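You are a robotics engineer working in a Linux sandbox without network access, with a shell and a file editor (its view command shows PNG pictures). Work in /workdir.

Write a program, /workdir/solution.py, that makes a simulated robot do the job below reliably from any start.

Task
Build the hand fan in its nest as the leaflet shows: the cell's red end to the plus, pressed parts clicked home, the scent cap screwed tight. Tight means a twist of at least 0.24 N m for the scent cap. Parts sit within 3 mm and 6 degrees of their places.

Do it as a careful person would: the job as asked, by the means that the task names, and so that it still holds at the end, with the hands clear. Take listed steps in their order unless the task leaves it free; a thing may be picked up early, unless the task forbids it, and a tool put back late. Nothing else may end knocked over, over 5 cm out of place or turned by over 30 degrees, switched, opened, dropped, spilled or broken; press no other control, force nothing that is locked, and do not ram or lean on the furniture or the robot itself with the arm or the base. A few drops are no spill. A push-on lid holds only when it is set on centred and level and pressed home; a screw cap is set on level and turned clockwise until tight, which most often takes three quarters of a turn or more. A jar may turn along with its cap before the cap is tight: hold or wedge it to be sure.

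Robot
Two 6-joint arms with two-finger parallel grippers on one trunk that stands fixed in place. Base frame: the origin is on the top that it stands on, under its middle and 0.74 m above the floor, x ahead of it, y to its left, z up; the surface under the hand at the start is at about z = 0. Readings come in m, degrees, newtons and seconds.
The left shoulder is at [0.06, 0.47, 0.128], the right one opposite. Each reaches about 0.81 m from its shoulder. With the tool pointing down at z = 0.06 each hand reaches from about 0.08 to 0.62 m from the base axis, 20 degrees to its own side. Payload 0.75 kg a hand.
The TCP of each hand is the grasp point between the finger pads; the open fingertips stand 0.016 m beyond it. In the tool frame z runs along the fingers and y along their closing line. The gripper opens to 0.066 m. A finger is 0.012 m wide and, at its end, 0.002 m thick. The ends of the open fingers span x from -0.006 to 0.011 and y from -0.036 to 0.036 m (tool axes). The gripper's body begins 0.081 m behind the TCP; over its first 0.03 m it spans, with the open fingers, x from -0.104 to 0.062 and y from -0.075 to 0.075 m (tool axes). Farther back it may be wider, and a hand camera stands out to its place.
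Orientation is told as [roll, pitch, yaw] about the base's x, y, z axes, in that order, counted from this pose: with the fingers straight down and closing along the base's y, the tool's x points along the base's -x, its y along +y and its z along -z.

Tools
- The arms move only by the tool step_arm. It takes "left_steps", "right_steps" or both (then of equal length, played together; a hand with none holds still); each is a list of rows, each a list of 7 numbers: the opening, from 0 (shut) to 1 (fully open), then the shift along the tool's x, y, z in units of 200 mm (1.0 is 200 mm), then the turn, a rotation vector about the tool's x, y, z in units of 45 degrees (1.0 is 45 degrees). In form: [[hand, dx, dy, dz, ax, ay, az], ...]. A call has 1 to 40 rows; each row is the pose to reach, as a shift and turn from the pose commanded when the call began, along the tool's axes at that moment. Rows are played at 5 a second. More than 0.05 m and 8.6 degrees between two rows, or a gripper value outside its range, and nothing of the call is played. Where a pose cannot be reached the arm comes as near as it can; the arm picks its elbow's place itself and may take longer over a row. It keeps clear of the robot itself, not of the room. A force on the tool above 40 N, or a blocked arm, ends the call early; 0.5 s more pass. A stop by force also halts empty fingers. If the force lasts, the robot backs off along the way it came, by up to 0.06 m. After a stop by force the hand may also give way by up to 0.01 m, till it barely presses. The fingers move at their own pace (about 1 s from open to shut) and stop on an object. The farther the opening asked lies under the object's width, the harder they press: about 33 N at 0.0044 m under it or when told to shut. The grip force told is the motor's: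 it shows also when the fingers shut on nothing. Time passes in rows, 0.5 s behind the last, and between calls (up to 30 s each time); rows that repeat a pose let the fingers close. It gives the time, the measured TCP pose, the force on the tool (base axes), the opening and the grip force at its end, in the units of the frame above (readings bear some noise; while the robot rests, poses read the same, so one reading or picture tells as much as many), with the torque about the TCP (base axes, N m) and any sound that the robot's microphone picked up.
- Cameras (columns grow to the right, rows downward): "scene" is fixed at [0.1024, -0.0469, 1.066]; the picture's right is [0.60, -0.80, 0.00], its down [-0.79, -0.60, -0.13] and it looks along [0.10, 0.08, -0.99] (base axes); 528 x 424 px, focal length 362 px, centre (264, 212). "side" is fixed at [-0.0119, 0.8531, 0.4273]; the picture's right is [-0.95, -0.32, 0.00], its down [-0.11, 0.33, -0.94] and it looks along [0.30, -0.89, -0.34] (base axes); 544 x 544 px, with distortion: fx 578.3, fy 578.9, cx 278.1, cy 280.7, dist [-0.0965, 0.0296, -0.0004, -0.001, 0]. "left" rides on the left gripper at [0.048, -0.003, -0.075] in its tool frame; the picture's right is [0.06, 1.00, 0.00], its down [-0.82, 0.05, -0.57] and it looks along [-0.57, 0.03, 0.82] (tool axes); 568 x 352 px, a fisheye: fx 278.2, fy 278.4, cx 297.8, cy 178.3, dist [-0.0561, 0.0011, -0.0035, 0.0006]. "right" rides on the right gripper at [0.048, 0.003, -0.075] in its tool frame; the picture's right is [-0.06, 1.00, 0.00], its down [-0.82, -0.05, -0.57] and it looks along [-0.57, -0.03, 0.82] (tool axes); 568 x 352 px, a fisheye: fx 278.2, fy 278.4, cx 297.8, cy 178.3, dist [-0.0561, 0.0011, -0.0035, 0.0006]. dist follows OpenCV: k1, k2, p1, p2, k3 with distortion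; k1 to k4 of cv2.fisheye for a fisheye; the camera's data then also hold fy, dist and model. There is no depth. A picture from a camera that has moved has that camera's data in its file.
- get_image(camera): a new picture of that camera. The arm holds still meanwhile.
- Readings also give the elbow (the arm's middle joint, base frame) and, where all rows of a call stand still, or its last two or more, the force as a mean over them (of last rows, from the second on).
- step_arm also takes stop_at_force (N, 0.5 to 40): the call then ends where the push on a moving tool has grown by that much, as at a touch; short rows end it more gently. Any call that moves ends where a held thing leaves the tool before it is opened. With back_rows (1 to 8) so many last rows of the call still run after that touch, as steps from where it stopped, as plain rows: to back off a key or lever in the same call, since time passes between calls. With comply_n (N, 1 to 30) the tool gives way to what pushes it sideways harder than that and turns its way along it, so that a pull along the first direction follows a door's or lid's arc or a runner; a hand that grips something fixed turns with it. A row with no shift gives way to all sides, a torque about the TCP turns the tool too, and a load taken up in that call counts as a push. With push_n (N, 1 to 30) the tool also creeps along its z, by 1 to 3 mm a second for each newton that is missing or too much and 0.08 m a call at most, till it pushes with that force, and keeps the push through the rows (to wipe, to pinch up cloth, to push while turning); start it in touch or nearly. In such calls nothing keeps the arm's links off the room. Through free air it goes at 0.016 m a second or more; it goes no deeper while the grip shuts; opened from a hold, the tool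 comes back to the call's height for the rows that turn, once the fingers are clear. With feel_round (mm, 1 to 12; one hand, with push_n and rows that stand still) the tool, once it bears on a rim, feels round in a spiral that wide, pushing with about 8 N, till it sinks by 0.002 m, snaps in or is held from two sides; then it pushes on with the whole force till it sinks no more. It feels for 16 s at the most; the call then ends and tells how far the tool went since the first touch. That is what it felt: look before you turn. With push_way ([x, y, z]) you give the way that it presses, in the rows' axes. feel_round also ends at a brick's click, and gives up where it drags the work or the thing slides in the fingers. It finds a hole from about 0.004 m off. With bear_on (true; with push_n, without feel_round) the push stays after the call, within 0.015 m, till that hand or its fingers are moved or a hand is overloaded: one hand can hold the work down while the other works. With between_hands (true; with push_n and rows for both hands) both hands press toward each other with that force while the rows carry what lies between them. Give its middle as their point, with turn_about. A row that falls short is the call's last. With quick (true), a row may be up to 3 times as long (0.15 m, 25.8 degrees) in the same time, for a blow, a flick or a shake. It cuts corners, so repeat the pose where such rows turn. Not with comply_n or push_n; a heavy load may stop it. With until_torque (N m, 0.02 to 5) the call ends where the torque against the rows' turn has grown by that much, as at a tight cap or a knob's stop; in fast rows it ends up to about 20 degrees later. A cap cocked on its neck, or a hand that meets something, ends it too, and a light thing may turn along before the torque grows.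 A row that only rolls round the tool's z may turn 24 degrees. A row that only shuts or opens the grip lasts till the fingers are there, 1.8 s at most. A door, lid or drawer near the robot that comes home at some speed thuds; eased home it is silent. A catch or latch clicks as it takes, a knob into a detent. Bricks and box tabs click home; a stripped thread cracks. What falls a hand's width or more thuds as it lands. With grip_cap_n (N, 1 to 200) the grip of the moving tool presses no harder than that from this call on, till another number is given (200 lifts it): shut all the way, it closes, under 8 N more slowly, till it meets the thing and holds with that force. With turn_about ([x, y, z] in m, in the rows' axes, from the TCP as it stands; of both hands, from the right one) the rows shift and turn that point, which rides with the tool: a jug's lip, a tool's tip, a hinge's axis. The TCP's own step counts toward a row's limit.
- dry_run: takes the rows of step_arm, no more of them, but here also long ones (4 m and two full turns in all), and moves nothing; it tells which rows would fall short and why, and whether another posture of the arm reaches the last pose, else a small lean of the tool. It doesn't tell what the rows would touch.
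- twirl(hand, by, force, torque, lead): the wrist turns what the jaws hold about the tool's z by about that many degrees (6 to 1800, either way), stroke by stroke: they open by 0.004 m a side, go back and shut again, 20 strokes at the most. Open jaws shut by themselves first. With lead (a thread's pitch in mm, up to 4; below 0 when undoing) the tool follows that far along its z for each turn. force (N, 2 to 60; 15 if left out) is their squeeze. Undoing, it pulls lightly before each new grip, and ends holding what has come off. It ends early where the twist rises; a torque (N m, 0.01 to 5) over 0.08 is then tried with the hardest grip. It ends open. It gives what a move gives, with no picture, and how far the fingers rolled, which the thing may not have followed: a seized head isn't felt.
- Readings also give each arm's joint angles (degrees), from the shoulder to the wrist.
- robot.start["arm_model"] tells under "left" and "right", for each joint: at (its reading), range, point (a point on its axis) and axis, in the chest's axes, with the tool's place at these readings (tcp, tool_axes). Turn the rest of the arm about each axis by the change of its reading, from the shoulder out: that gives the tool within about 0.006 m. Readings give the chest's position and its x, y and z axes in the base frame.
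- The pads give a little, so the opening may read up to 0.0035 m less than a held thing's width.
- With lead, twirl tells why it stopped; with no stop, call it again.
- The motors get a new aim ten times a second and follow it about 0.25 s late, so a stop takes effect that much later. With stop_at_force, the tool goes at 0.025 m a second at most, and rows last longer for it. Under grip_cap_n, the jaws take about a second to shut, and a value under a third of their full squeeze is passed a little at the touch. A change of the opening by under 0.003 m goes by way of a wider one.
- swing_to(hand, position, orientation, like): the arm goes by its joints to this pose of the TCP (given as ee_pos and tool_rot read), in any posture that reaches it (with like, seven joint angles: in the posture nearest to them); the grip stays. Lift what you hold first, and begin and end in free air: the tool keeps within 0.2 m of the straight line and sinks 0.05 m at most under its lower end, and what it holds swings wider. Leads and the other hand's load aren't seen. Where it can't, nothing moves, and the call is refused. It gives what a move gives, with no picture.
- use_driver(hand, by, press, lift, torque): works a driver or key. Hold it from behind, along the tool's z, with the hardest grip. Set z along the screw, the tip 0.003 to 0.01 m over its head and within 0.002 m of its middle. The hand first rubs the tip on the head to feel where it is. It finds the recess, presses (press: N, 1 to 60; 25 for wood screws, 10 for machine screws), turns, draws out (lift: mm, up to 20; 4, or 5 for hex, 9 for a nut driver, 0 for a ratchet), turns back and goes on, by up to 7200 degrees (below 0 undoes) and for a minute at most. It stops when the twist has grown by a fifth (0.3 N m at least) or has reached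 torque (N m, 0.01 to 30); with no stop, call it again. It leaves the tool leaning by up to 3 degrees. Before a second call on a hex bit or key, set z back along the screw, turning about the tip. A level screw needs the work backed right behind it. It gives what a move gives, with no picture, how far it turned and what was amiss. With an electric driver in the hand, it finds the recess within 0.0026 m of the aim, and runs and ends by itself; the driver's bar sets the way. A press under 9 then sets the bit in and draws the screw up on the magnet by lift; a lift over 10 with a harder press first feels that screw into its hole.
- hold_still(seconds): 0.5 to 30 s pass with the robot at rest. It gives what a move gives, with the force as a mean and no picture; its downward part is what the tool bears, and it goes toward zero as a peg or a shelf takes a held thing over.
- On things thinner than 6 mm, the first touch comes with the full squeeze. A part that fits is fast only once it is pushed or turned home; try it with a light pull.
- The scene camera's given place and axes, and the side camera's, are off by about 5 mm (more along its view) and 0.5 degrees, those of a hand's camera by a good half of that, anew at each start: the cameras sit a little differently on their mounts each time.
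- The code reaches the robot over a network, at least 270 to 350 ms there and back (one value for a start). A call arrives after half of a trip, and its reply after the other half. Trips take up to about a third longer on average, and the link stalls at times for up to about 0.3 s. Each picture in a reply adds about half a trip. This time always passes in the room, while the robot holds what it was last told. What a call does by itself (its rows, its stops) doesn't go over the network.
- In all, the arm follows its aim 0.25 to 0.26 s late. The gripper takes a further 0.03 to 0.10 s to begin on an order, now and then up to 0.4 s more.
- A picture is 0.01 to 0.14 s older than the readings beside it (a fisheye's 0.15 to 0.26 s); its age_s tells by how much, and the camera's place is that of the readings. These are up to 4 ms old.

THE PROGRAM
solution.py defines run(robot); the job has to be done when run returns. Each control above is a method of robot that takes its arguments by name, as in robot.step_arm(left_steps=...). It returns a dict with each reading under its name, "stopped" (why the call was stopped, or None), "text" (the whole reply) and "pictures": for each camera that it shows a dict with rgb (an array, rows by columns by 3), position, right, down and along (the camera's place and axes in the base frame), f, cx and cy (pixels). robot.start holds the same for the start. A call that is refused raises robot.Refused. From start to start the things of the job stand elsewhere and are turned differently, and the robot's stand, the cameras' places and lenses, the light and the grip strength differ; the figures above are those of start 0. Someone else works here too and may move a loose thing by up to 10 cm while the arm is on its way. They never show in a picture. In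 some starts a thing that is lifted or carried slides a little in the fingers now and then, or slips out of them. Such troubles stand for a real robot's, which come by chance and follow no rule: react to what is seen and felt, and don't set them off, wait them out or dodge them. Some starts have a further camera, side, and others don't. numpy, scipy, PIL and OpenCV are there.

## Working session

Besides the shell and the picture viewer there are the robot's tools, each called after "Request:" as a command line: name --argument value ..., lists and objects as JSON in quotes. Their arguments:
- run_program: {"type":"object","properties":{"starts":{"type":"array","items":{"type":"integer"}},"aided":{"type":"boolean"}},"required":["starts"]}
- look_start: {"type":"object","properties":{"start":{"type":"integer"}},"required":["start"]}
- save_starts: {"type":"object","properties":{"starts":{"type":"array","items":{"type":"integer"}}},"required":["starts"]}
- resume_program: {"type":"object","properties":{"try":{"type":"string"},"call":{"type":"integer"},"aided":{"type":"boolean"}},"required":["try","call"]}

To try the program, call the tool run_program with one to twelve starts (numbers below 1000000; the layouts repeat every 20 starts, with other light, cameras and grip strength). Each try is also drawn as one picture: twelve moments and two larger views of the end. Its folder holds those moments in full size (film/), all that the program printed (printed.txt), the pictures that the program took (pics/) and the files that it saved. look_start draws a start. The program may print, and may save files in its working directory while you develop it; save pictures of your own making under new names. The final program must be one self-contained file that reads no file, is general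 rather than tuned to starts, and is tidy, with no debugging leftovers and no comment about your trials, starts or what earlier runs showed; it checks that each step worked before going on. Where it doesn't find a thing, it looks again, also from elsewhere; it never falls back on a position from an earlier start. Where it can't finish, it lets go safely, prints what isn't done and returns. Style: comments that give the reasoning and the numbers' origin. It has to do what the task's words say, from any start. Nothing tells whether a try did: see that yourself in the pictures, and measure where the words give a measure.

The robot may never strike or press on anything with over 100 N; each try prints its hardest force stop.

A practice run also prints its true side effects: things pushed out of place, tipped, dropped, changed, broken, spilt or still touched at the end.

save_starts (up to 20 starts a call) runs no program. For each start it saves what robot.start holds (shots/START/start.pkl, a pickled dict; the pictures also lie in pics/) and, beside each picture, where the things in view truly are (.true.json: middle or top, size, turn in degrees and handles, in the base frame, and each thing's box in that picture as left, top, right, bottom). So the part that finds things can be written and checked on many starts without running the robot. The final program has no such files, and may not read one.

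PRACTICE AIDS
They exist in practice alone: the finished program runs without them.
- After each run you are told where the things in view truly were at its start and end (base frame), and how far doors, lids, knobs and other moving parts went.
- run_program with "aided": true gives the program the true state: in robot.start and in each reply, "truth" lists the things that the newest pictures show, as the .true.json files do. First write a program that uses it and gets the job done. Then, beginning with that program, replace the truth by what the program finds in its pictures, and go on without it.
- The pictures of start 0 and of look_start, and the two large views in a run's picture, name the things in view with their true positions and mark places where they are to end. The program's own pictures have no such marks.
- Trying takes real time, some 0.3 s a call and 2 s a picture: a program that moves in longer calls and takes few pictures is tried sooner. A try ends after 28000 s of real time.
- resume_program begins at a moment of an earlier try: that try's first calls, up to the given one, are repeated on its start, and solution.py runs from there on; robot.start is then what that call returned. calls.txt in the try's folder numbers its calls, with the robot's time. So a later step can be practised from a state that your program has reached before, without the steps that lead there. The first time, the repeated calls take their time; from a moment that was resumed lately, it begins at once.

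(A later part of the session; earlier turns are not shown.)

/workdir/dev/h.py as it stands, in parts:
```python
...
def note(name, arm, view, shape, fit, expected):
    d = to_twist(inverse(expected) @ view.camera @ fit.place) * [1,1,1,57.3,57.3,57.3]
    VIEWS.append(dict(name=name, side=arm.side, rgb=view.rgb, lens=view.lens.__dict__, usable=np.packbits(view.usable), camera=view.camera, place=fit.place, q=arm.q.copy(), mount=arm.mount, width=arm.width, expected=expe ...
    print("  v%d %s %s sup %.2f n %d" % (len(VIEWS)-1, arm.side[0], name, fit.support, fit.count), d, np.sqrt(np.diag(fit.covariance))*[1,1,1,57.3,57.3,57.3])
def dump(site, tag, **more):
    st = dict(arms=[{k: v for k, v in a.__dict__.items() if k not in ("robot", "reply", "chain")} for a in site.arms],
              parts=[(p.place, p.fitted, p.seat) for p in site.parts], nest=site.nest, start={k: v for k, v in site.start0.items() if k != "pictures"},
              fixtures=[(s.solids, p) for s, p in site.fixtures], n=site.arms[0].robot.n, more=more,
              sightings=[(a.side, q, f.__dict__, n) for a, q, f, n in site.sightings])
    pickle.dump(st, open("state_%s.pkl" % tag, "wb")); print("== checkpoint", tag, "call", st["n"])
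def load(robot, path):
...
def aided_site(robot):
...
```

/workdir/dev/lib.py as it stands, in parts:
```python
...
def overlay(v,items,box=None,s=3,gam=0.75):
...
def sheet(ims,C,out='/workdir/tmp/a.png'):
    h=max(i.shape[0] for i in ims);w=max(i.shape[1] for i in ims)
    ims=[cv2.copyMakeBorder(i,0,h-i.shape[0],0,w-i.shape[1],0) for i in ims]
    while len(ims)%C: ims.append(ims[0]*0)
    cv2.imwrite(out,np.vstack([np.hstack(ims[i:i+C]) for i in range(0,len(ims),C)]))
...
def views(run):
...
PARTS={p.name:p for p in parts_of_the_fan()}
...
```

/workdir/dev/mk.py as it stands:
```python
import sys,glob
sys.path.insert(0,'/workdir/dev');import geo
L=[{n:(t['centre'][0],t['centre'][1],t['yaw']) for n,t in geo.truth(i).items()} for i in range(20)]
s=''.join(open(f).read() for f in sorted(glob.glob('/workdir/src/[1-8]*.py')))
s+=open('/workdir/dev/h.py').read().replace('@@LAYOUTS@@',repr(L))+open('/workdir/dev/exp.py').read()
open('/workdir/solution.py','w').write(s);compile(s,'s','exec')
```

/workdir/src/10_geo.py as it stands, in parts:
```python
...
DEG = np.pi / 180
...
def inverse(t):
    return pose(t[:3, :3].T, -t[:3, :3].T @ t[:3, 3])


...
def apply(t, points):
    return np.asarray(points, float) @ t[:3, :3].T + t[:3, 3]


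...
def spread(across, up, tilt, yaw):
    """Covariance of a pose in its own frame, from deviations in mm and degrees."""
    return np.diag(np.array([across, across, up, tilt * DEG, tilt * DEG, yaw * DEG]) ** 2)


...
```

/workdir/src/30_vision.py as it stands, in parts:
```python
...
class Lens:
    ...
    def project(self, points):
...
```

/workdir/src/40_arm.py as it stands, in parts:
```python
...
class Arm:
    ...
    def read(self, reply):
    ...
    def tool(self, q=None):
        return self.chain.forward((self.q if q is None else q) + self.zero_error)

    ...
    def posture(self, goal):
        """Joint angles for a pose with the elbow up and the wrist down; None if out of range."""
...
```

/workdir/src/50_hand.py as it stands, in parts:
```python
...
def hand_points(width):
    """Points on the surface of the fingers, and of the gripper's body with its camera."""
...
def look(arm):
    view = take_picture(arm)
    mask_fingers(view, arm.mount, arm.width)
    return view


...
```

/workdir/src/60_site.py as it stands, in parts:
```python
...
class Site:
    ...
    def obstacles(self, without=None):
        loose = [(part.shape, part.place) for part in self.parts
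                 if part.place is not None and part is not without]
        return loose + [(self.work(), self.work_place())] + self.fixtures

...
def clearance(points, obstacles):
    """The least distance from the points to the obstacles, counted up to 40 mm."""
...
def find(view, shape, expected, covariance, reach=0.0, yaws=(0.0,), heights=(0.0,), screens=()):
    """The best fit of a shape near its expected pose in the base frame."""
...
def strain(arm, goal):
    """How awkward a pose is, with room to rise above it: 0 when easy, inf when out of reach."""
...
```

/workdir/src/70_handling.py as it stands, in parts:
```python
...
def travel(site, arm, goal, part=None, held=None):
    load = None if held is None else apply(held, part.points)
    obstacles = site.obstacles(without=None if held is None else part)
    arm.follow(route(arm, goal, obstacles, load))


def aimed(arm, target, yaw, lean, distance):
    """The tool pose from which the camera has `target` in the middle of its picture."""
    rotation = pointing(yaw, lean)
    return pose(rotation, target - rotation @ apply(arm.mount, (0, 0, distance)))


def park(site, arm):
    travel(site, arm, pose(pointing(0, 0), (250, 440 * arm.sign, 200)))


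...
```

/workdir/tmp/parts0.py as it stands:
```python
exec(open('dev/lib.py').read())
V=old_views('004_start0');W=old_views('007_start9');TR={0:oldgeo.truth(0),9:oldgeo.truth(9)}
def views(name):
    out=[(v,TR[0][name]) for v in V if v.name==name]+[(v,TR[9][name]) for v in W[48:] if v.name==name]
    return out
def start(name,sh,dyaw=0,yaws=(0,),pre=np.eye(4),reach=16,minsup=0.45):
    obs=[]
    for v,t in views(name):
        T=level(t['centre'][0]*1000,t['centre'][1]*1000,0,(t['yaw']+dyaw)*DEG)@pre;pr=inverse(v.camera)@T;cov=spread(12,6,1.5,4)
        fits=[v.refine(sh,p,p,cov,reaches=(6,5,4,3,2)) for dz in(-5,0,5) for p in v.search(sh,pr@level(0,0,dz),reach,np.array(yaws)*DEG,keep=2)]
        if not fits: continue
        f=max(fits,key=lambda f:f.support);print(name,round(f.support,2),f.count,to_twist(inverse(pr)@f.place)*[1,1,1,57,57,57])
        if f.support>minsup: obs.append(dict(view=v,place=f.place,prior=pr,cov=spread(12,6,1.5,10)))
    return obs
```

View /workdir/tmp/a.png

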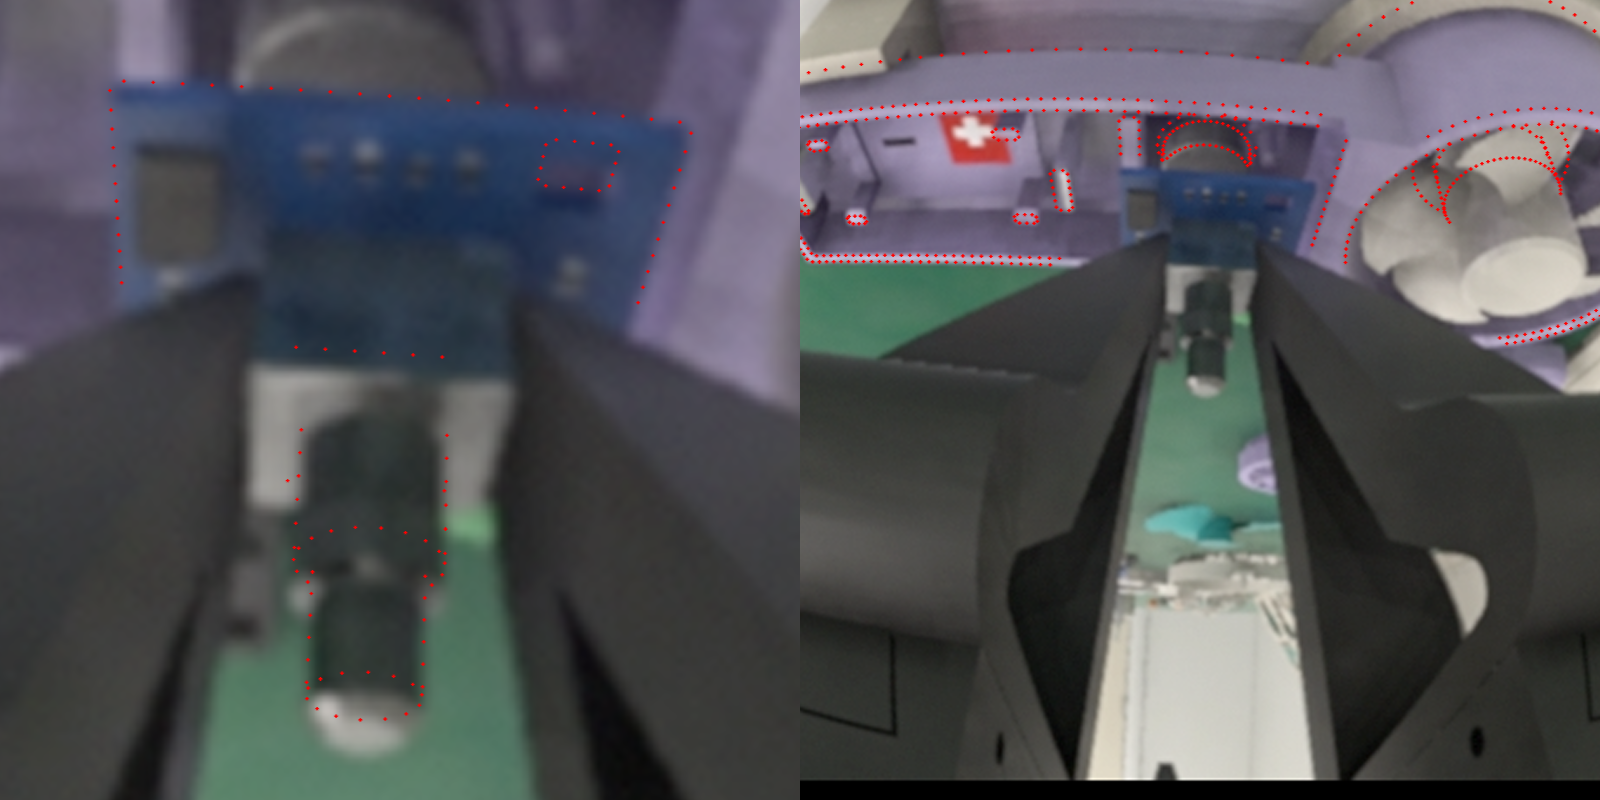

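```bash
cd /workdir && ls runs/*/log.pkl runs/*/views.pkl; cat tmp/p3.py | head -60; cat > tmp/v2.py <<'E'
exec(open('/workdir/dev/lib.py').read())
import collections
for r in ('002_start0','003_start0','004_start0','005_start9'):
    try:
        L=pickle.load(open(f'/workdir/runs/{r}/log.pkl','rb'))
        if isinstance(L,tuple): L=L[0]
        print(r,collections.Counter((l['name'],l['hand'][0]) for l in L))
    except Exception as e: print(r,e)
for r in ('008','009','010','011','012','013','014','015'):
    try: print(r,collections.Counter(v.name for v in views(r)))
    except Exception as e: print(r,e)
E
python3 tmp/v2.py
```

```text
runs/004_start0/log.pkl
runs/005_start9/log.pkl
runs/006_start9/log.pkl
runs/007_start9/log.pkl
runs/008_start9/log.pkl
runs/010_start4/log.pkl
runs/011_start9/views.pkl
runs/012_start4/log.pkl
runs/012_start4/views.pkl
runs/013_start9/views.pkl
runs/014_start9/views.pkl
runs/015_start9/views.pkl
exec(open('tmp/parts0.py').read())
def imp(hr,h,R,R5,a0,a1,a2,a3,a4,a5,z0,z1,z2,z3,z4,z5,zt,Rm):
    s=Shape().ring(hr,h,1,step=1).tube(0,hr,0,h)
    t=np.linspace(0,1,11)
    q=lambda a,b,c:a*(1-t)*(1-2*t)+4*b*t*(1-t)+c*t*(2*t-1)
    for k in range(5):
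        def cv(r,a,z,sg): a=(a+72*k)*DEG;s.curve(np.c_[r*np.cos(a),r*np.sin(a),z],sg)
        cv(13+(R-13)*t,q(a0,a1,a2),q(z0,z1,z2),-1);cv(13+(R5-13)*t,q(a3,a4,a5),q(z3,z4,z5),1);cv(q(R,Rm,R5),a2+(a5-a2)*t,q(z2,zt,z5),-1)
    return s
P=dict(hr=12,h=16,R=27,R5=27,a0=-10,a1=0,a2=11,a3=-44,a4=-43,a5=-42,z0=11,z1=11,z2=10,z3=1,z4=2,z5=3,zt=7,Rm=28.7)
obs=start('five-blade impeller',imp(**P),minsup=0.1)
p=ba(imp,P,obs,3,(6,5,4,3,3,2,2),fixed=('h','Rm'))
sheet([overlay(o['view'],[(imp(**p),o['place'])],s=400) for o in obs],4)
002_start0 [Errno 2] No such file or directory: '/workdir/runs/002_start0/log.pkl'
003_start0 [Errno 2] No such file or directory: '/workdir/runs/003_start0/log.pkl'
004_start0 Counter({('front shell', 'l'): 4, ('motor', 'l'): 4, ('five-blade impeller', 'l'): 4, ('short cell', 'l'): 4, ('speed board', 'l'): 4, ('power key', 'r'): 4, ('scent pad', 'r'): 4, ('speed wheel', 'r'): 4, ('back grille', 'r'): 4, ('scent cap', 'r'): 4, ('short cell rest', 'r'): 4, ('nest', 'l'): 3, ('nest3', 'l'): 3, ('handle cover', 'r'): 3, ('nest', 'r'): 3, ('nest2', 'l'): 1})
005_start9 Counter({('nest', 'r'): 20, ('nest', 'l'): 14, ('fing', 'r'): 6, ('open', 'l'): 6, ('open', 'r'): 6})
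008 list index out of range
009 list index out of range
010 list index out of range
011 Counter({'nest': 8, 'work': 8, 'front shell held': 4, 'motor held': 4, 'front shell': 2, 'seated': 2, 'motor': 2})
012 Counter()
013 Counter({'work': 16, 'nest': 8, 'front shell held': 4, 'seated': 4, 'motor held': 4, 'five-blade impeller held': 4, 'power key held': 4, 'front shell': 2, 'motor': 2, 'five-blade impeller': 2, 'power key': 2})
014 Counter({'work': 12, 'speed board held': 4, 'short cell held': 4, 'handle cover held': 4, 'seated': 3, 'speed board': 2, 'short cell': 2, 'handle cover': 2})
015 Counter({'speed board held': 4, 'work': 4})
```

```bash
cd /workdir && cp dev/exp.py dev/exp_board.py && cat > dev/exp.py <<'E'
def main(robot):
    site = aided_site(robot); dump(site, "cal")
    pts = np.vstack(hand_points(66))
    for part in site.parts:
        arm = site.arms[int(part.place[1, 3] < 0)]
        other = site.arms[int(part.place[1, 3] >= 0)]
        if abs(other.tool()[1, 3]) < 400: park(site, other)
        targets = [(0, 0, part.top / 2)] if part is not site.parts[0] else [(-10, 0, 17), (-60, 0, 20), (-110, 0, 20)]
        for tg in targets:
            middle = apply(part.place, tg)
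            out = np.arctan2(*(middle - arm.chain.shoulder)[1::-1])
            for turn, lean in ((0,-25),(0,0),(0,25),(70,0),(140,0),(140,-25),(90,25),(-70,0),(-140,0),(-100,-25),(-90,25))[::1 if len(targets) == 1 else 2]:
                goals = [aimed(arm, middle, out + turn*DEG, lean*DEG, d) for d in range(85, 160, 5)]
                goals = [g for g in goals if arm.posture(g) is not None and strain(arm, g) < 4 and apply(g, pts)[:, 2].min() > 9 and clearance(apply(g, pts), site.obstacles()) > 9]
                if not goals: continue
                try: travel(site, arm, goals[0])
                except Interrupted as e:
                    print(e); continue
                view = look(arm)
                fit = find(view, part.shape, part.place, spread(6, 1.5, 0.7, 3), 14)
                note(part.name, arm, view, part.shape, fit, part.place)
E
python3 dev/mk.py
```

```text
(no output)
```

Request:
run_program --starts '[12,6]' --aided true

```text
start 12: the program ran to its end; ended at 778 s after 380 calls; force stops 0; side effects: none; picture: runs/016_start12/film.png
truly, at the start (base frame, m): front shell middle [0.268, 0.056, 0.017], turned -49.0 degrees; power key middle [0.323, -0.169, 0.006], turned -84.0 degrees; speed board middle [0.136, 0.215, 0.014], turned 147.0 degrees; scent pad middle [0.2, -0.14, 0.005], turned -158.0 degrees; motor middle [0.228, 0.197, 0.014], turned 114.0 degrees; five-blade impeller middle [0.372, 0.246, 0.008], turned -68.0 degrees; short cell middle [0.28, -0.129, 0.009], turned -81.0 degrees; handle cover middle [0.324, -0.248, 0.01], turned 87.0 degrees; speed wheel middle [0.245, -0.273, 0.006], turned 176.0 degrees; back grille middle [0.351, -0.332, 0.015], turned -102.0 degrees; scent cap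 middle [0.23, -0.324, 0.007], turned 164.0 degrees; hand fan leaflet middle [0.544, -0.046, 0.133], turned -90.0 degrees; short cell rest middle [0.27, -0.175, 0.004], turned 0.0 degrees; three-blade propeller middle [0.334, -0.469, 0.01], turned -70.0 degrees; speed knob middle [0.23, -0.5, 0.007], turned -90.0 degrees; battery lid middle [0.225, -0.585, 0.009], turned -88.0 degrees
truly, at the end (base frame, m): front shell middle [0.268, 0.056, 0.017], turned -49.0 degrees; power key middle [0.323, -0.169, 0.006], turned -84.0 degrees; speed board middle [0.136, 0.215, 0.014], turned 147.0 degrees; scent pad middle [0.2, -0.14, 0.005], turned -158.0 degrees; motor middle [0.228, 0.197, 0.014], turned 114.0 degrees; five-blade impeller middle [0.371, 0.246, 0.008], turned -66.0 degrees; short cell middle [0.28, -0.129, 0.009], turned -81.0 degrees; handle cover middle [0.324, -0.248, 0.01], turned 87.0 degrees; speed wheel middle [0.245, -0.273, 0.006], turned 176.0 degrees; back grille middle [0.351, -0.332, 0.015], turned -102.0 degrees; scent cap middle [0.23, -0.324, 0.007], turned 164.0 degrees; short cell rest middle [0.27, -0.175, 0.004], turned 0.0 degrees; speed knob middle [0.23, -0.5, 0.007], turned -90.0 degrees; three-blade propeller middle [0.334, -0.469, 0.01], turned -70.0 degrees; battery lid middle [0.225, -0.585, 0.009], turned -88.0 degrees; back guard middle [0.365, -0.645, 0.022], turned -90.0 degrees
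2.52]
  v94 r back grille sup 0.94 n 387 [-1.3  -0.09  1.32  0.54 -0.32 -0.74] [0.1  0.05 0.11 0.16 0.14 2.7 ]
  v95 r back grille sup 0.93 n 336 [-1.05 -1.65  0.56  0.25 -0.25  2.69] [0.06 0.06 0.1  0.19 0.2  0.33]
  v96 r back grille sup 0.93 n 355 [-0.46  1.31  2.15  0.32 -0.51 -0.18] [0.11 0.15 0.09 0.12 0.12 2.98]
  v97 r back grille sup 0.95 n 387 [-1.63 -0.7   0.74  0.27  0.07  1.06] [0.08 0.07 0.11 0.15 0.15 2.43]
  v98 r back grille sup 0.93 n 386 [-1.51 -0.07  1.05  0.5  -0.08 -0.39] [0.06 0.09 0.11 0.15 0.16 2.96]
  v99 r back grille sup 0.94 n 330 [-1.03  0.64  1.69  0.19 -0.25 -0.38] [0.06 0.06 0.1  0.2  0.19 0.71]
  v100 r scent pad sup 0.92 n 75 [ 1.55 -0.27 -0.09  0.09  0.04 -0.15] [0.1  0.12 0.54 0.59 0.59 2.94]
  v101 r scent pad sup 1.00 n 77 [ 1.69  0.35 -1.07  0.22 -0.09 -0.02] [0.23 0.26 0.49 0.54 0.55 3.  ]
  v102 r scent pad sup 0.95 n 77 [ 2.34  1.17 -1.01  0.37 -0.04 -0.  ] [0.6  0.66 0.53 0.55 0.58 3.  ]
  v103 r scent pad sup 0.92 n 77 [ 0.94 -0.79 -0.76 -0.04 -0.1  -0.01] [0.46 0.23 0.65 0.61 0.61 3.  ]
  v104 r scent pad sup 0.86 n 74 [ 2.98  0.01 -0.81 -0.11 -0.24  0.23] [0.09 0.16 0.62 0.66 0.6  2.75]
  v105 r scent pad sup 1.00 n 77 [ 2.42  0.08 -1.15  0.11 -0.15 -0.  ] [0.2  0.33 0.52 0.55 0.55 3.  ]
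  v106 r scent pad sup 0.93 n 74 [ 0.83 -0.15  0.11  0.05 -0.34  0.  ] [0.14 0.1  0.63 0.6  0.62 3.  ]
  v107 r scent pad sup 1.00 n 77 [ 4.8   0.72 -1.36  0.39 -0.34  0.04] [0.73 0.64 0.54 0.56 0.57 2.99]
  v108 r scent cap sup 0.86 n 114 [ 1.08 -1.73  0.27  0.16 -0.11 -0.32] [0.11 0.1  0.34 0.54 0.57 2.96]
  v109 r scent cap sup 0.77 n 127 [ 1.46 -1.1  -0.29  0.   -0.15  0.  ] [0.23 0.2  0.33 0.47 0.43 3.  ]
  v110 r scent cap sup 0.76 n 127 [ 1.   -0.81 -0.2   0.4  -0.26  0.17] [0.25 0.2  0.35 0.46 0.44 2.98]
  v111 r scent cap sup 0.61 n 127 [ 0.2  -1.09 -0.17  0.06  0.16 -0.04] [0.15 0.38 0.44 0.49 0.5  3.  ]
  v112 r scent cap sup 0.82 n 117 [ 2.   -0.1  -0.74 -0.3   0.17 -0.08] [0.1  0.11 0.31 0.53 0.56 2.91]
  v113 r scent cap sup 0.77 n 129 [-1.46 -0.94  1.22 -0.57  0.68  0.01] [0.4  0.6  0.39 0.39 0.38 3.  ]
  v114 r scent cap sup 0.76 n 127 [ 1.31 -1.62 -0.55 -0.13  0.28 -0.2 ] [0.13 0.3  0.36 0.44 0.47 2.97]
  v115 r scent cap sup 0.60 n 127 [ 0.78 -1.25 -0.4  -0.02  0.22  0.07] [0.37 0.12 0.42 0.51 0.49 2.99]
  v116 r scent cap sup 0.84 n 116 [-0.86 -1.46  0.3  -0.03 -0.04 -0.43] [0.1  0.11 0.33 0.56 0.54 2.55]
  v117 r scent cap sup 0.71 n 129 [ 2.79 -0.59 -0.38  0.69 -0.46  0.06] [0.48 0.64 0.43 0.39 0.4  2.99]

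start 6: the program ran to its end; ended at 762 s after 382 calls; force stops 0; side effects: none; picture: runs/016_start6/film.png
truly, at the start (base frame, m): front shell middle [0.255, 0.176, 0.017], turned -87.0 degrees; power key middle [0.268, 0.006, 0.006], turned -6.0 degrees; speed board middle [0.1, 0.146, 0.014], turned -95.0 degrees; scent pad middle [0.38, -0.077, 0.005], turned -125.0 degrees; motor middle [0.434, 0.285, 0.014], turned -21.0 degrees; five-blade impeller middle [0.362, 0.351, 0.008], turned 72.0 degrees; short cell middle [0.342, -0.148, 0.009], turned -23.0 degrees; handle cover middle [0.419, -0.016, 0.01], turned 86.0 degrees; speed wheel middle [0.277, -0.191, 0.006], turned 162.0 degrees; back grille middle [0.199, -0.048, 0.015], turned -95.0 degrees; scent cap middle [0.283, -0.099, 0.007], turned 43.0 degrees; short cell rest middle [0.32, -0.025, 0.004], turned 0.0 degrees; three-blade propeller middle [0.384, -0.319, 0.01], turned -70.0 degrees; speed knob middle [0.28, -0.35, 0.007], turned -90.0 degrees; hand fan leaflet middle [0.589, 0.105, 0.133], turned -89.0 degrees; battery lid middle [0.275, -0.435, 0.009], turned -88.0 degrees
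truly, at the end (base frame, m): front shell middle [0.298, 0.295, 0.017], turned -125.0 degrees; power key middle [0.268, 0.006, 0.006], turned -6.0 degrees; speed board middle [0.1, 0.146, 0.014], turned -95.0 degrees; scent pad middle [0.38, -0.077, 0.005], turned -125.0 degrees; motor middle [0.434, 0.285, 0.014], turned -21.0 degrees; five-blade impeller middle [0.363, 0.35, 0.008], turned 78.0 degrees; short cell middle [0.342, -0.149, 0.009], turned -23.0 degrees; handle cover middle [0.419, -0.016, 0.01], turned 86.0 degrees; speed wheel middle [0.277, -0.191, 0.006], turned 162.0 degrees; back grille middle [0.199, -0.048, 0.015], turned -95.0 degrees; scent cap middle [0.283, -0.099, 0.007], turned 43.0 degrees; short cell rest middle [0.32, -0.025, 0.004], turned 0.0 degrees; speed knob middle [0.28, -0.35, 0.007], turned -90.0 degrees; three-blade propeller middle [0.384, -0.319, 0.01], turned -70.0 degrees; battery lid middle [0.275, -0.435, 0.009], turned -88.0 degrees; hand fan leaflet middle [0.59, 0.105, 0.133], turned -89.0 degrees
.13 2.89]
  v95 r back grille sup 0.93 n 388 [-2.22  2.13  0.08 -0.14 -0.03  0.11] [0.08 0.05 0.1  0.15 0.14 2.98]
  v96 r back grille sup 0.92 n 386 [-2.2   2.78  0.14  0.34 -0.1  -0.05] [0.05 0.08 0.1  0.14 0.15 2.62]
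  v97 r back grille sup 0.96 n 327 [-2.41  2.71  0.48 -0.02 -0.33  0.29] [0.05 0.05 0.09 0.18 0.18 2.85]
  v98 r back grille sup 0.88 n 355 [-2.32  1.91 -0.4   0.01  0.06 -0.05] [0.14 0.06 0.08 0.11 0.12 3.  ]
  v99 r scent pad sup 0.97 n 76 [-4.33  4.59  1.17  0.12 -0.26  0.02] [0.08 0.37 0.45 0.55 0.57 3.  ]
  v100 r scent pad sup 0.99 n 77 [-4.03  5.71  0.95  0.48 -0.45 -0.01] [0.14 1.1  0.59 0.59 0.58 2.99]
  v101 r scent pad sup 0.88 n 77 [-4.72  5.    0.9  -0.11 -0.19 -0.  ] [0.47 0.26 0.61 0.6  0.6  3.  ]
  v102 r scent pad sup 0.88 n 77 [-4.96  4.52  0.86  0.26 -0.34  0.  ] [0.38 0.31 0.63 0.62 0.64 3.  ]
  v103 r scent pad sup 0.88 n 74 [-4.32  4.65  1.4  -0.11  0.16  0.06] [0.16 0.11 0.63 0.61 0.65 3.  ]
  v104 r scent pad sup 0.92 n 78 [-6.85  5.43  0.49  0.04  0.26  0.  ] [1.08 0.2  0.56 0.54 0.55 3.  ]
  v105 r scent pad sup 0.96 n 77 [-4.62  4.27  0.75  0.33 -0.13 -0.  ] [0.42 0.15 0.64 0.6  0.59 3.  ]
  v106 r scent pad sup 0.86 n 77 [-4.68  3.78 -0.08  0.08 -0.13  0.01] [0.25 0.39 0.66 0.6  0.62 3.  ]
  v107 r scent pad sup 0.96 n 72 [-5.11  4.5   0.46 -0.27 -0.14 -0.04] [0.1  0.1  0.64 0.61 0.61 2.97]
  v108 r scent cap sup 0.80 n 117 [ 4.11 -1.19  0.44 -0.15  0.25  0.36] [0.1  0.12 0.29 0.56 0.57 2.94]
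  v109 r scent cap sup 0.71 n 127 [ 4.01 -1.43  0.95 -0.23  0.32 -0.02] [0.12 0.31 0.35 0.45 0.45 3.  ]
  v110 r scent cap sup 0.64 n 128 [ 3.65 -1.18  1.48 -0.96  0.06 -0.05] [0.25 0.79 0.43 0.4  0.4  2.99]
  v111 r scent cap sup 0.71 n 127 [ 3.84 -2.08  0.77 -0.11  0.09  0.01] [0.31 0.11 0.33 0.47 0.42 3.  ]
  v112 r scent cap sup 0.66 n 127 [ 4.77 -2.28  0.38  0.18 -0.29 -0.05] [0.19 0.29 0.37 0.49 0.44 3.  ]
  v113 r scent cap sup 0.67 n 115 [ 4.02 -2.11 -0.43  0.29 -0.43 -0.68] [0.09 0.11 0.36 0.58 0.51 2.73]
  v114 r scent cap sup 0.71 n 128 [ 3.03 -2.81  1.75 -0.21 -0.71 -0.08] [0.7  0.17 0.37 0.38 0.37 2.99]
  v115 r scent cap sup 0.89 n 127 [ 4.78 -1.4   1.49  0.28 -0.05  0.07] [0.2  0.17 0.29 0.44 0.4  3.  ]
  v116 r scent cap sup 0.64 n 126 [ 4.68 -2.3   0.79 -0.16  0.29  0.01] [0.23 0.18 0.33 0.45 0.48 3.  ]
  v117 r scent cap sup 0.82 n 111 [ 5.06 -2.2  -0.05  0.    0.07  0.14] [0.08 0.12 0.31 0.62 0.48 2.84]
  v118 r scent cap sup 0.63 n 129 [ 4.65 -1.67  0.56 -0.35  0.99  0.04] [0.67 0.23 0.37 0.38 0.38 2.99]
```

```bash
cd /workdir && grep -n "front shell\|\[[0-9]*\]\|free way" runs/016_start6/printed.txt | cut -c1-110 | head -40
```

```text
20:  v8 l front shell sup 0.02 n 586 [-10.05   8.88  -0.11   0.01  -0.08  -1.65] [0.8  0.47 0.99 0.69 0.49 0.2
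21:  v9 l front shell sup 0.04 n 450 [-7.06  7.03 -0.17 -0.04  0.   -0.  ] [0.49 0.47 0.52 0.69 0.69 3.  ]
22:  v10 l front shell sup 0.06 n 740 [-13.82   3.77   0.25  -0.33   0.36  -1.03] [1.36 0.39 1.17 0.59 0.38 0.
23:  v11 l front shell sup 0.07 n 616 [14.5  -9.11 -0.89 -0.32 -0.71  0.64] [0.84 0.89 0.51 0.57 0.23 0.51]
24:  v12 l front shell sup 0.05 n 490 [15.35 -5.23  0.02  0.02  0.01 -1.67] [1.15 0.68 1.3  0.69 0.67 0.41]
25:  v13 l front shell sup 0.14 n 465 [ 12.07 -14.56   1.17  -0.08  -0.2   -1.45] [1.19 1.64 0.7  0.39 0.38 0.
26:  v14 l front shell sup 0.03 n 448 [-9.73  6.91 -1.03 -0.12  0.04 -0.  ] [0.51 0.88 0.77 0.66 0.66 0.79]
27:  v15 l front shell sup 0.03 n 593 [11.37 -9.51  0.7   0.04  0.25 -0.38] [0.71 0.37 0.62 0.68 0.46 0.31]
28:  v16 l front shell sup 0.06 n 693 [ 5.69 -5.07  0.37 -0.39 -0.87  0.62] [0.6  0.43 0.46 0.6  0.18 0.3 ]
29:  v17 l front shell sup 0.06 n 268 [11.92 -3.64  0.04  0.01 -0.03 -1.7 ] [6.   0.91 1.49 0.7  0.7  0.63]
30:  v18 l front shell sup 0.11 n 383 [  4.35 -15.06  -0.22   0.16  -0.09  -2.02] [1.59 1.47 0.62 0.46 0.43 0.
31:  v19 l front shell sup 0.01 n 426 [-10.84   7.36  -0.14  -0.01  -0.01   0.72] [0.49 1.24 1.4  0.7  0.68 0.
32:  v20 l front shell sup 0.13 n 625 [  8.89 -14.15   1.35  -0.35   0.24   0.07] [1.57 0.35 0.34 0.36 0.37 0.
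33:  v21 l front shell sup 0.03 n 454 [ 10.81 -11.71  -0.04  -0.     0.01  -1.5 ] [0.65 0.63 1.16 0.68 0.69 0.
```

```bash
cd /workdir && cat > tmp/v2.py <<'E'
exec(open('/workdir/dev/lib.py').read())
name=sys.argv[1]
V=[v for v in views(sys.argv[2]) if v.name==name][:12]
ims=[]
for v in V:
    u=v.lens.project(apply(v.place,PARTS[name].points));c=(u.max(0)+u.min(0))/2;h=(u.max(0)-u.min(0)).max()/2+8
    ims.append(overlay(v,[],s=400,box=(c,h)))
sheet(ims,4)
E
python3 tmp/v2.py "speed board" 016_start12
```

```text
(no output)
```

View /workdir/tmp/a.png

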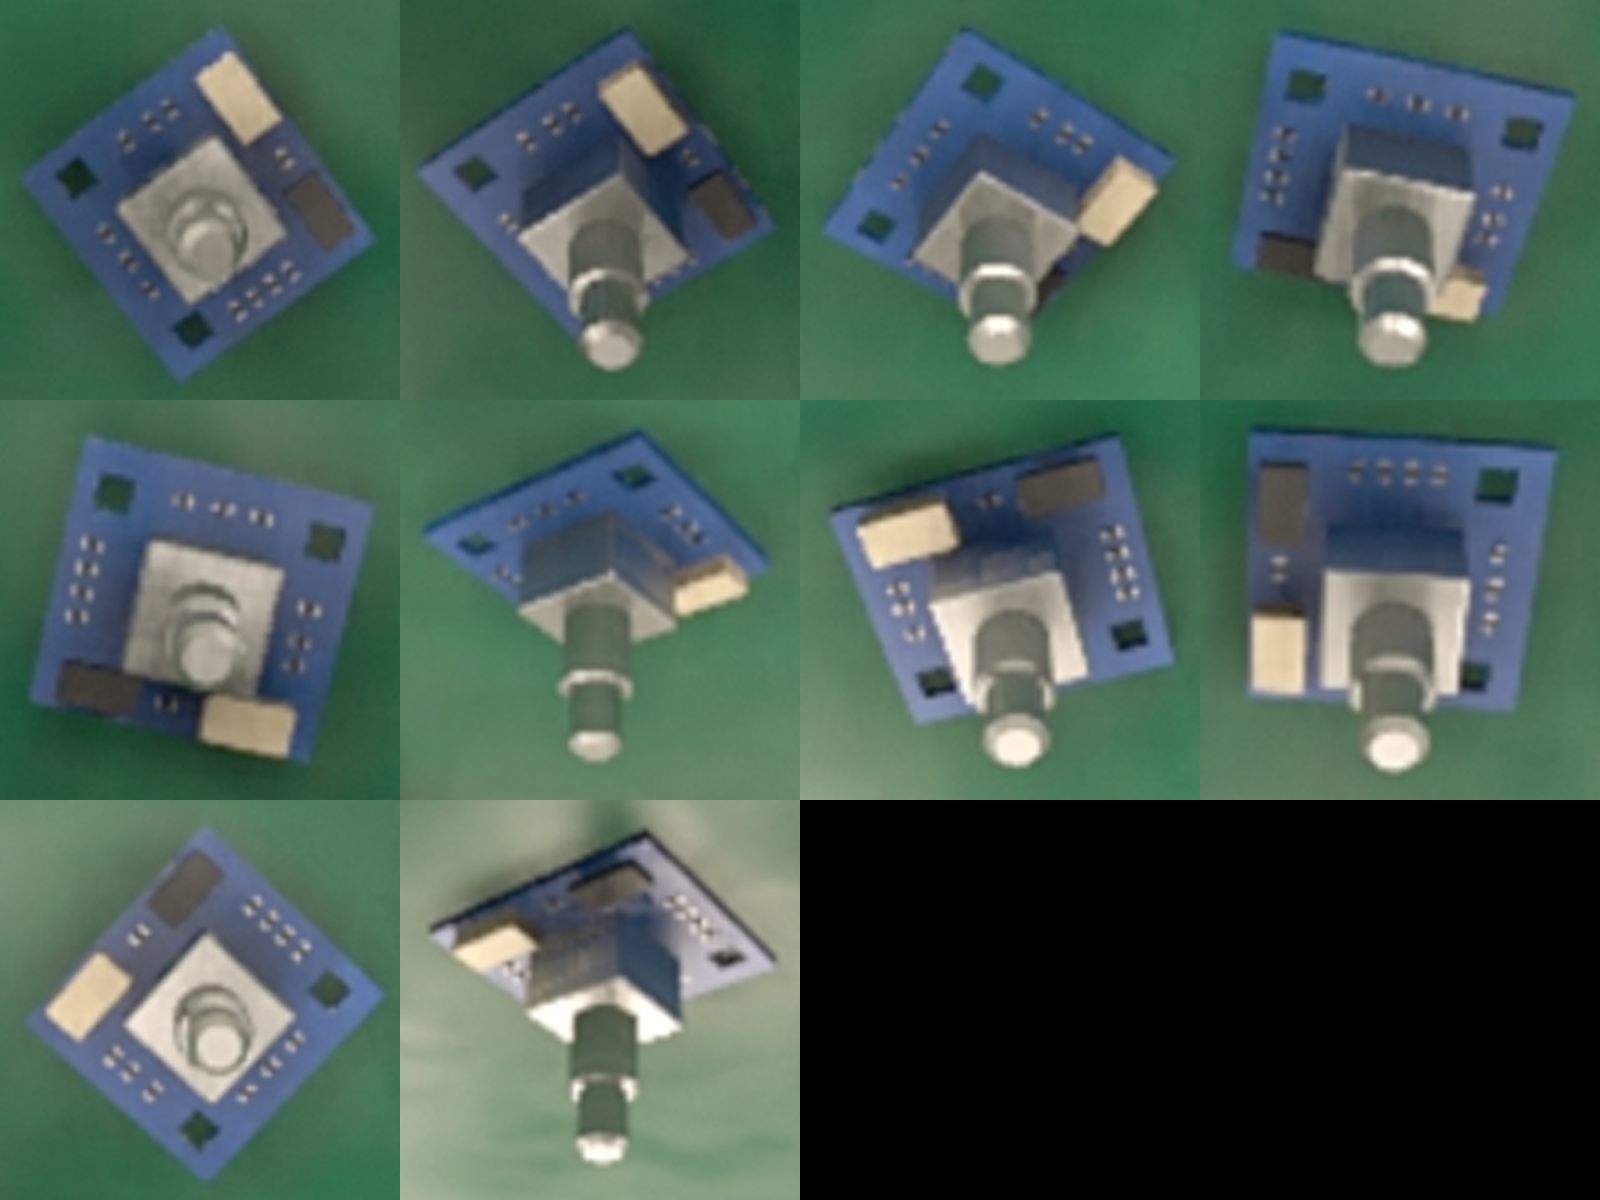

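```bash
cd /workdir && cat > tmp/v2.py <<'E'
exec(open('/workdir/dev/lib.py').read())
ims=[]
VV=views(sys.argv[1])
for name in sys.argv[2:]:
  V=[v for v in VV if v.name==name]
  for v in [V[i%len(V)] for i in (0,1,2,6,-1)]:
    u=v.lens.project(apply(v.place,PARTS[name].points));c=(u.max(0)+u.min(0))/2;h=(u.max(0)-u.min(0)).max()/2+8
    ims.append(overlay(v,[],s=320,box=(c,h)))
sheet(ims,5)
E
python3 tmp/v2.py 016_start12 "power key" "speed wheel" "scent pad" "scent cap"; cp tmp/a.png tmp/b.png;  python3 tmp/v2.py 016_start12 "handle cover" "back grille" "motor" "short cell"
```

```text
(no output)
```

View /workdir/tmp/b.png

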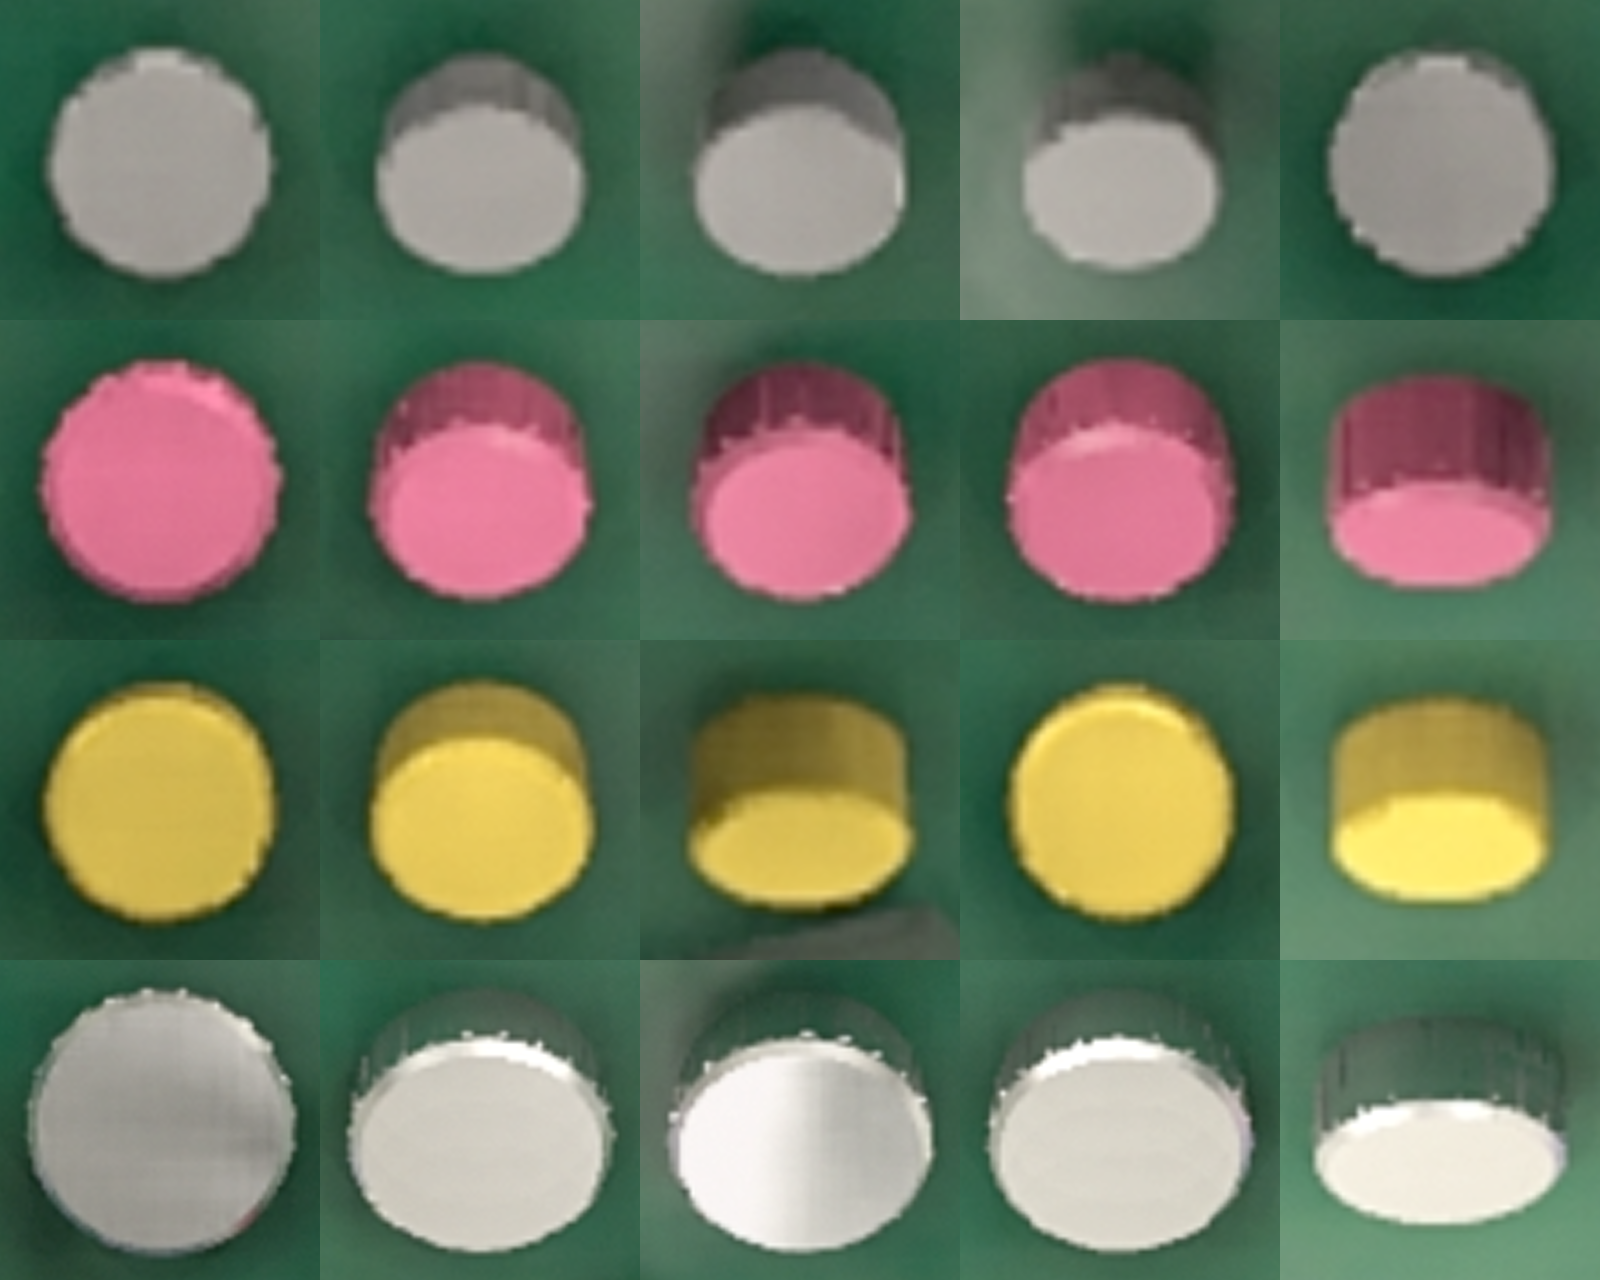

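View /workdir/tmp/a.png

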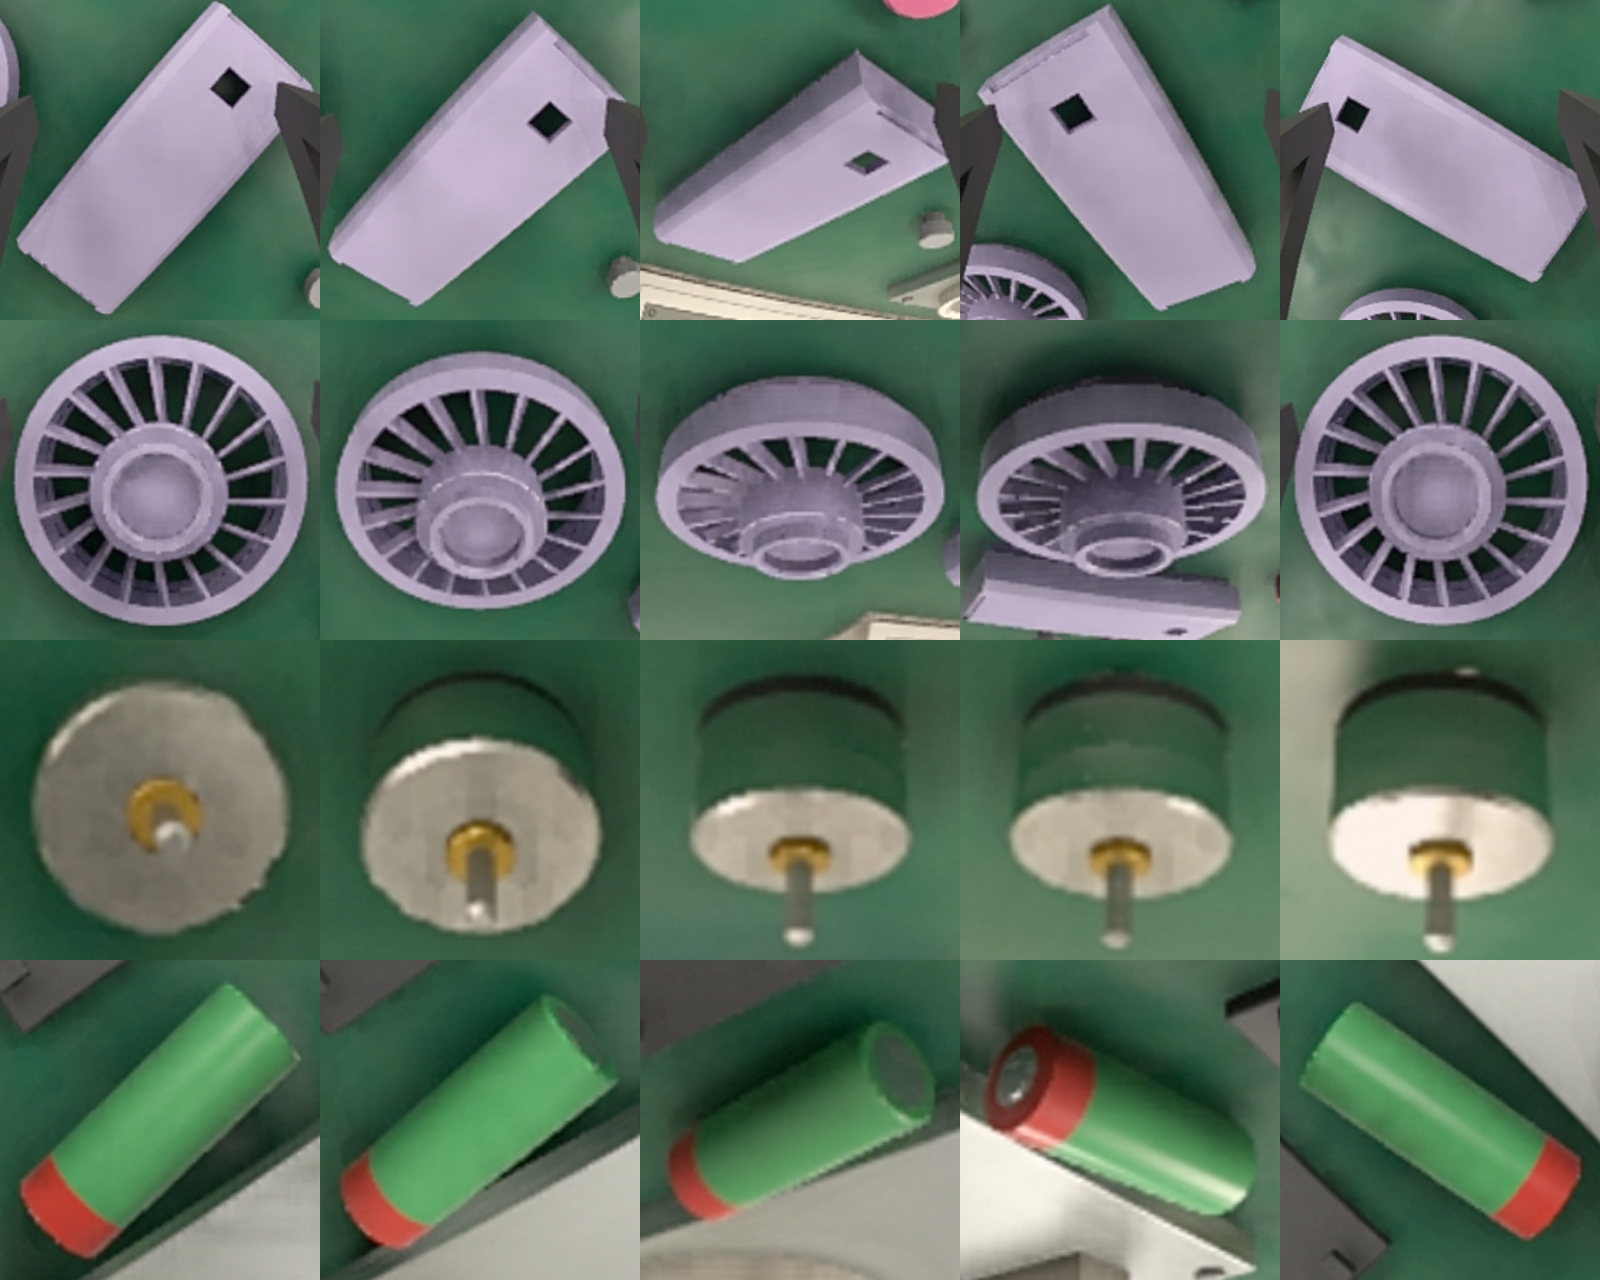

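```bash
cd /workdir && cat > tmp/v2.py <<'E'
exec(open('/workdir/dev/lib.py').read())
ims=[]
sh=PARTS['handle cover'].shape
for v in [v for v in views('014') if v.name=='handle cover held'][:2]:
    ims.append(overlay(v,[(sh,v.place)],s=530,box=(np.array([298,176.]),176)))
VV=[v for r in ('016_start12','016_start6') for v in views(r) if v.name=='handle cover']
for i,v in enumerate(VV): print(i,inverse(v.place)[:3,3])
for i,x in ((2,48),(6,48),(9,-48),(4,-48)):
    v=VV[i];c=v.lens.project(apply(v.place,(x,0,10)))
    ims.append(overlay(v,[(sh,v.place)],s=530,box=(c,75)))
sheet(ims,3)
E
python3 tmp/v2.py
```

```text
0 [ 20.07  12.38 135.15]
1 [ 59.91  48.42 121.42]
2 [100.6   85.74  82.97]
3 [-28.26  74.72 122.79]
4 [-67.42  -0.9  100.04]
5 [-18.8   -0.54 115.1 ]
6 [ 70.79 -39.57 118.07]
7 [-15.61 -81.57 120.38]
8 [  7.27 -22.3  135.13]
9 [ 45.83  67.04 114.81]
10 [ 79.69 111.46  85.93]
11 [-45.21  75.09 114.29]
12 [-20.59   7.33 119.47]
```

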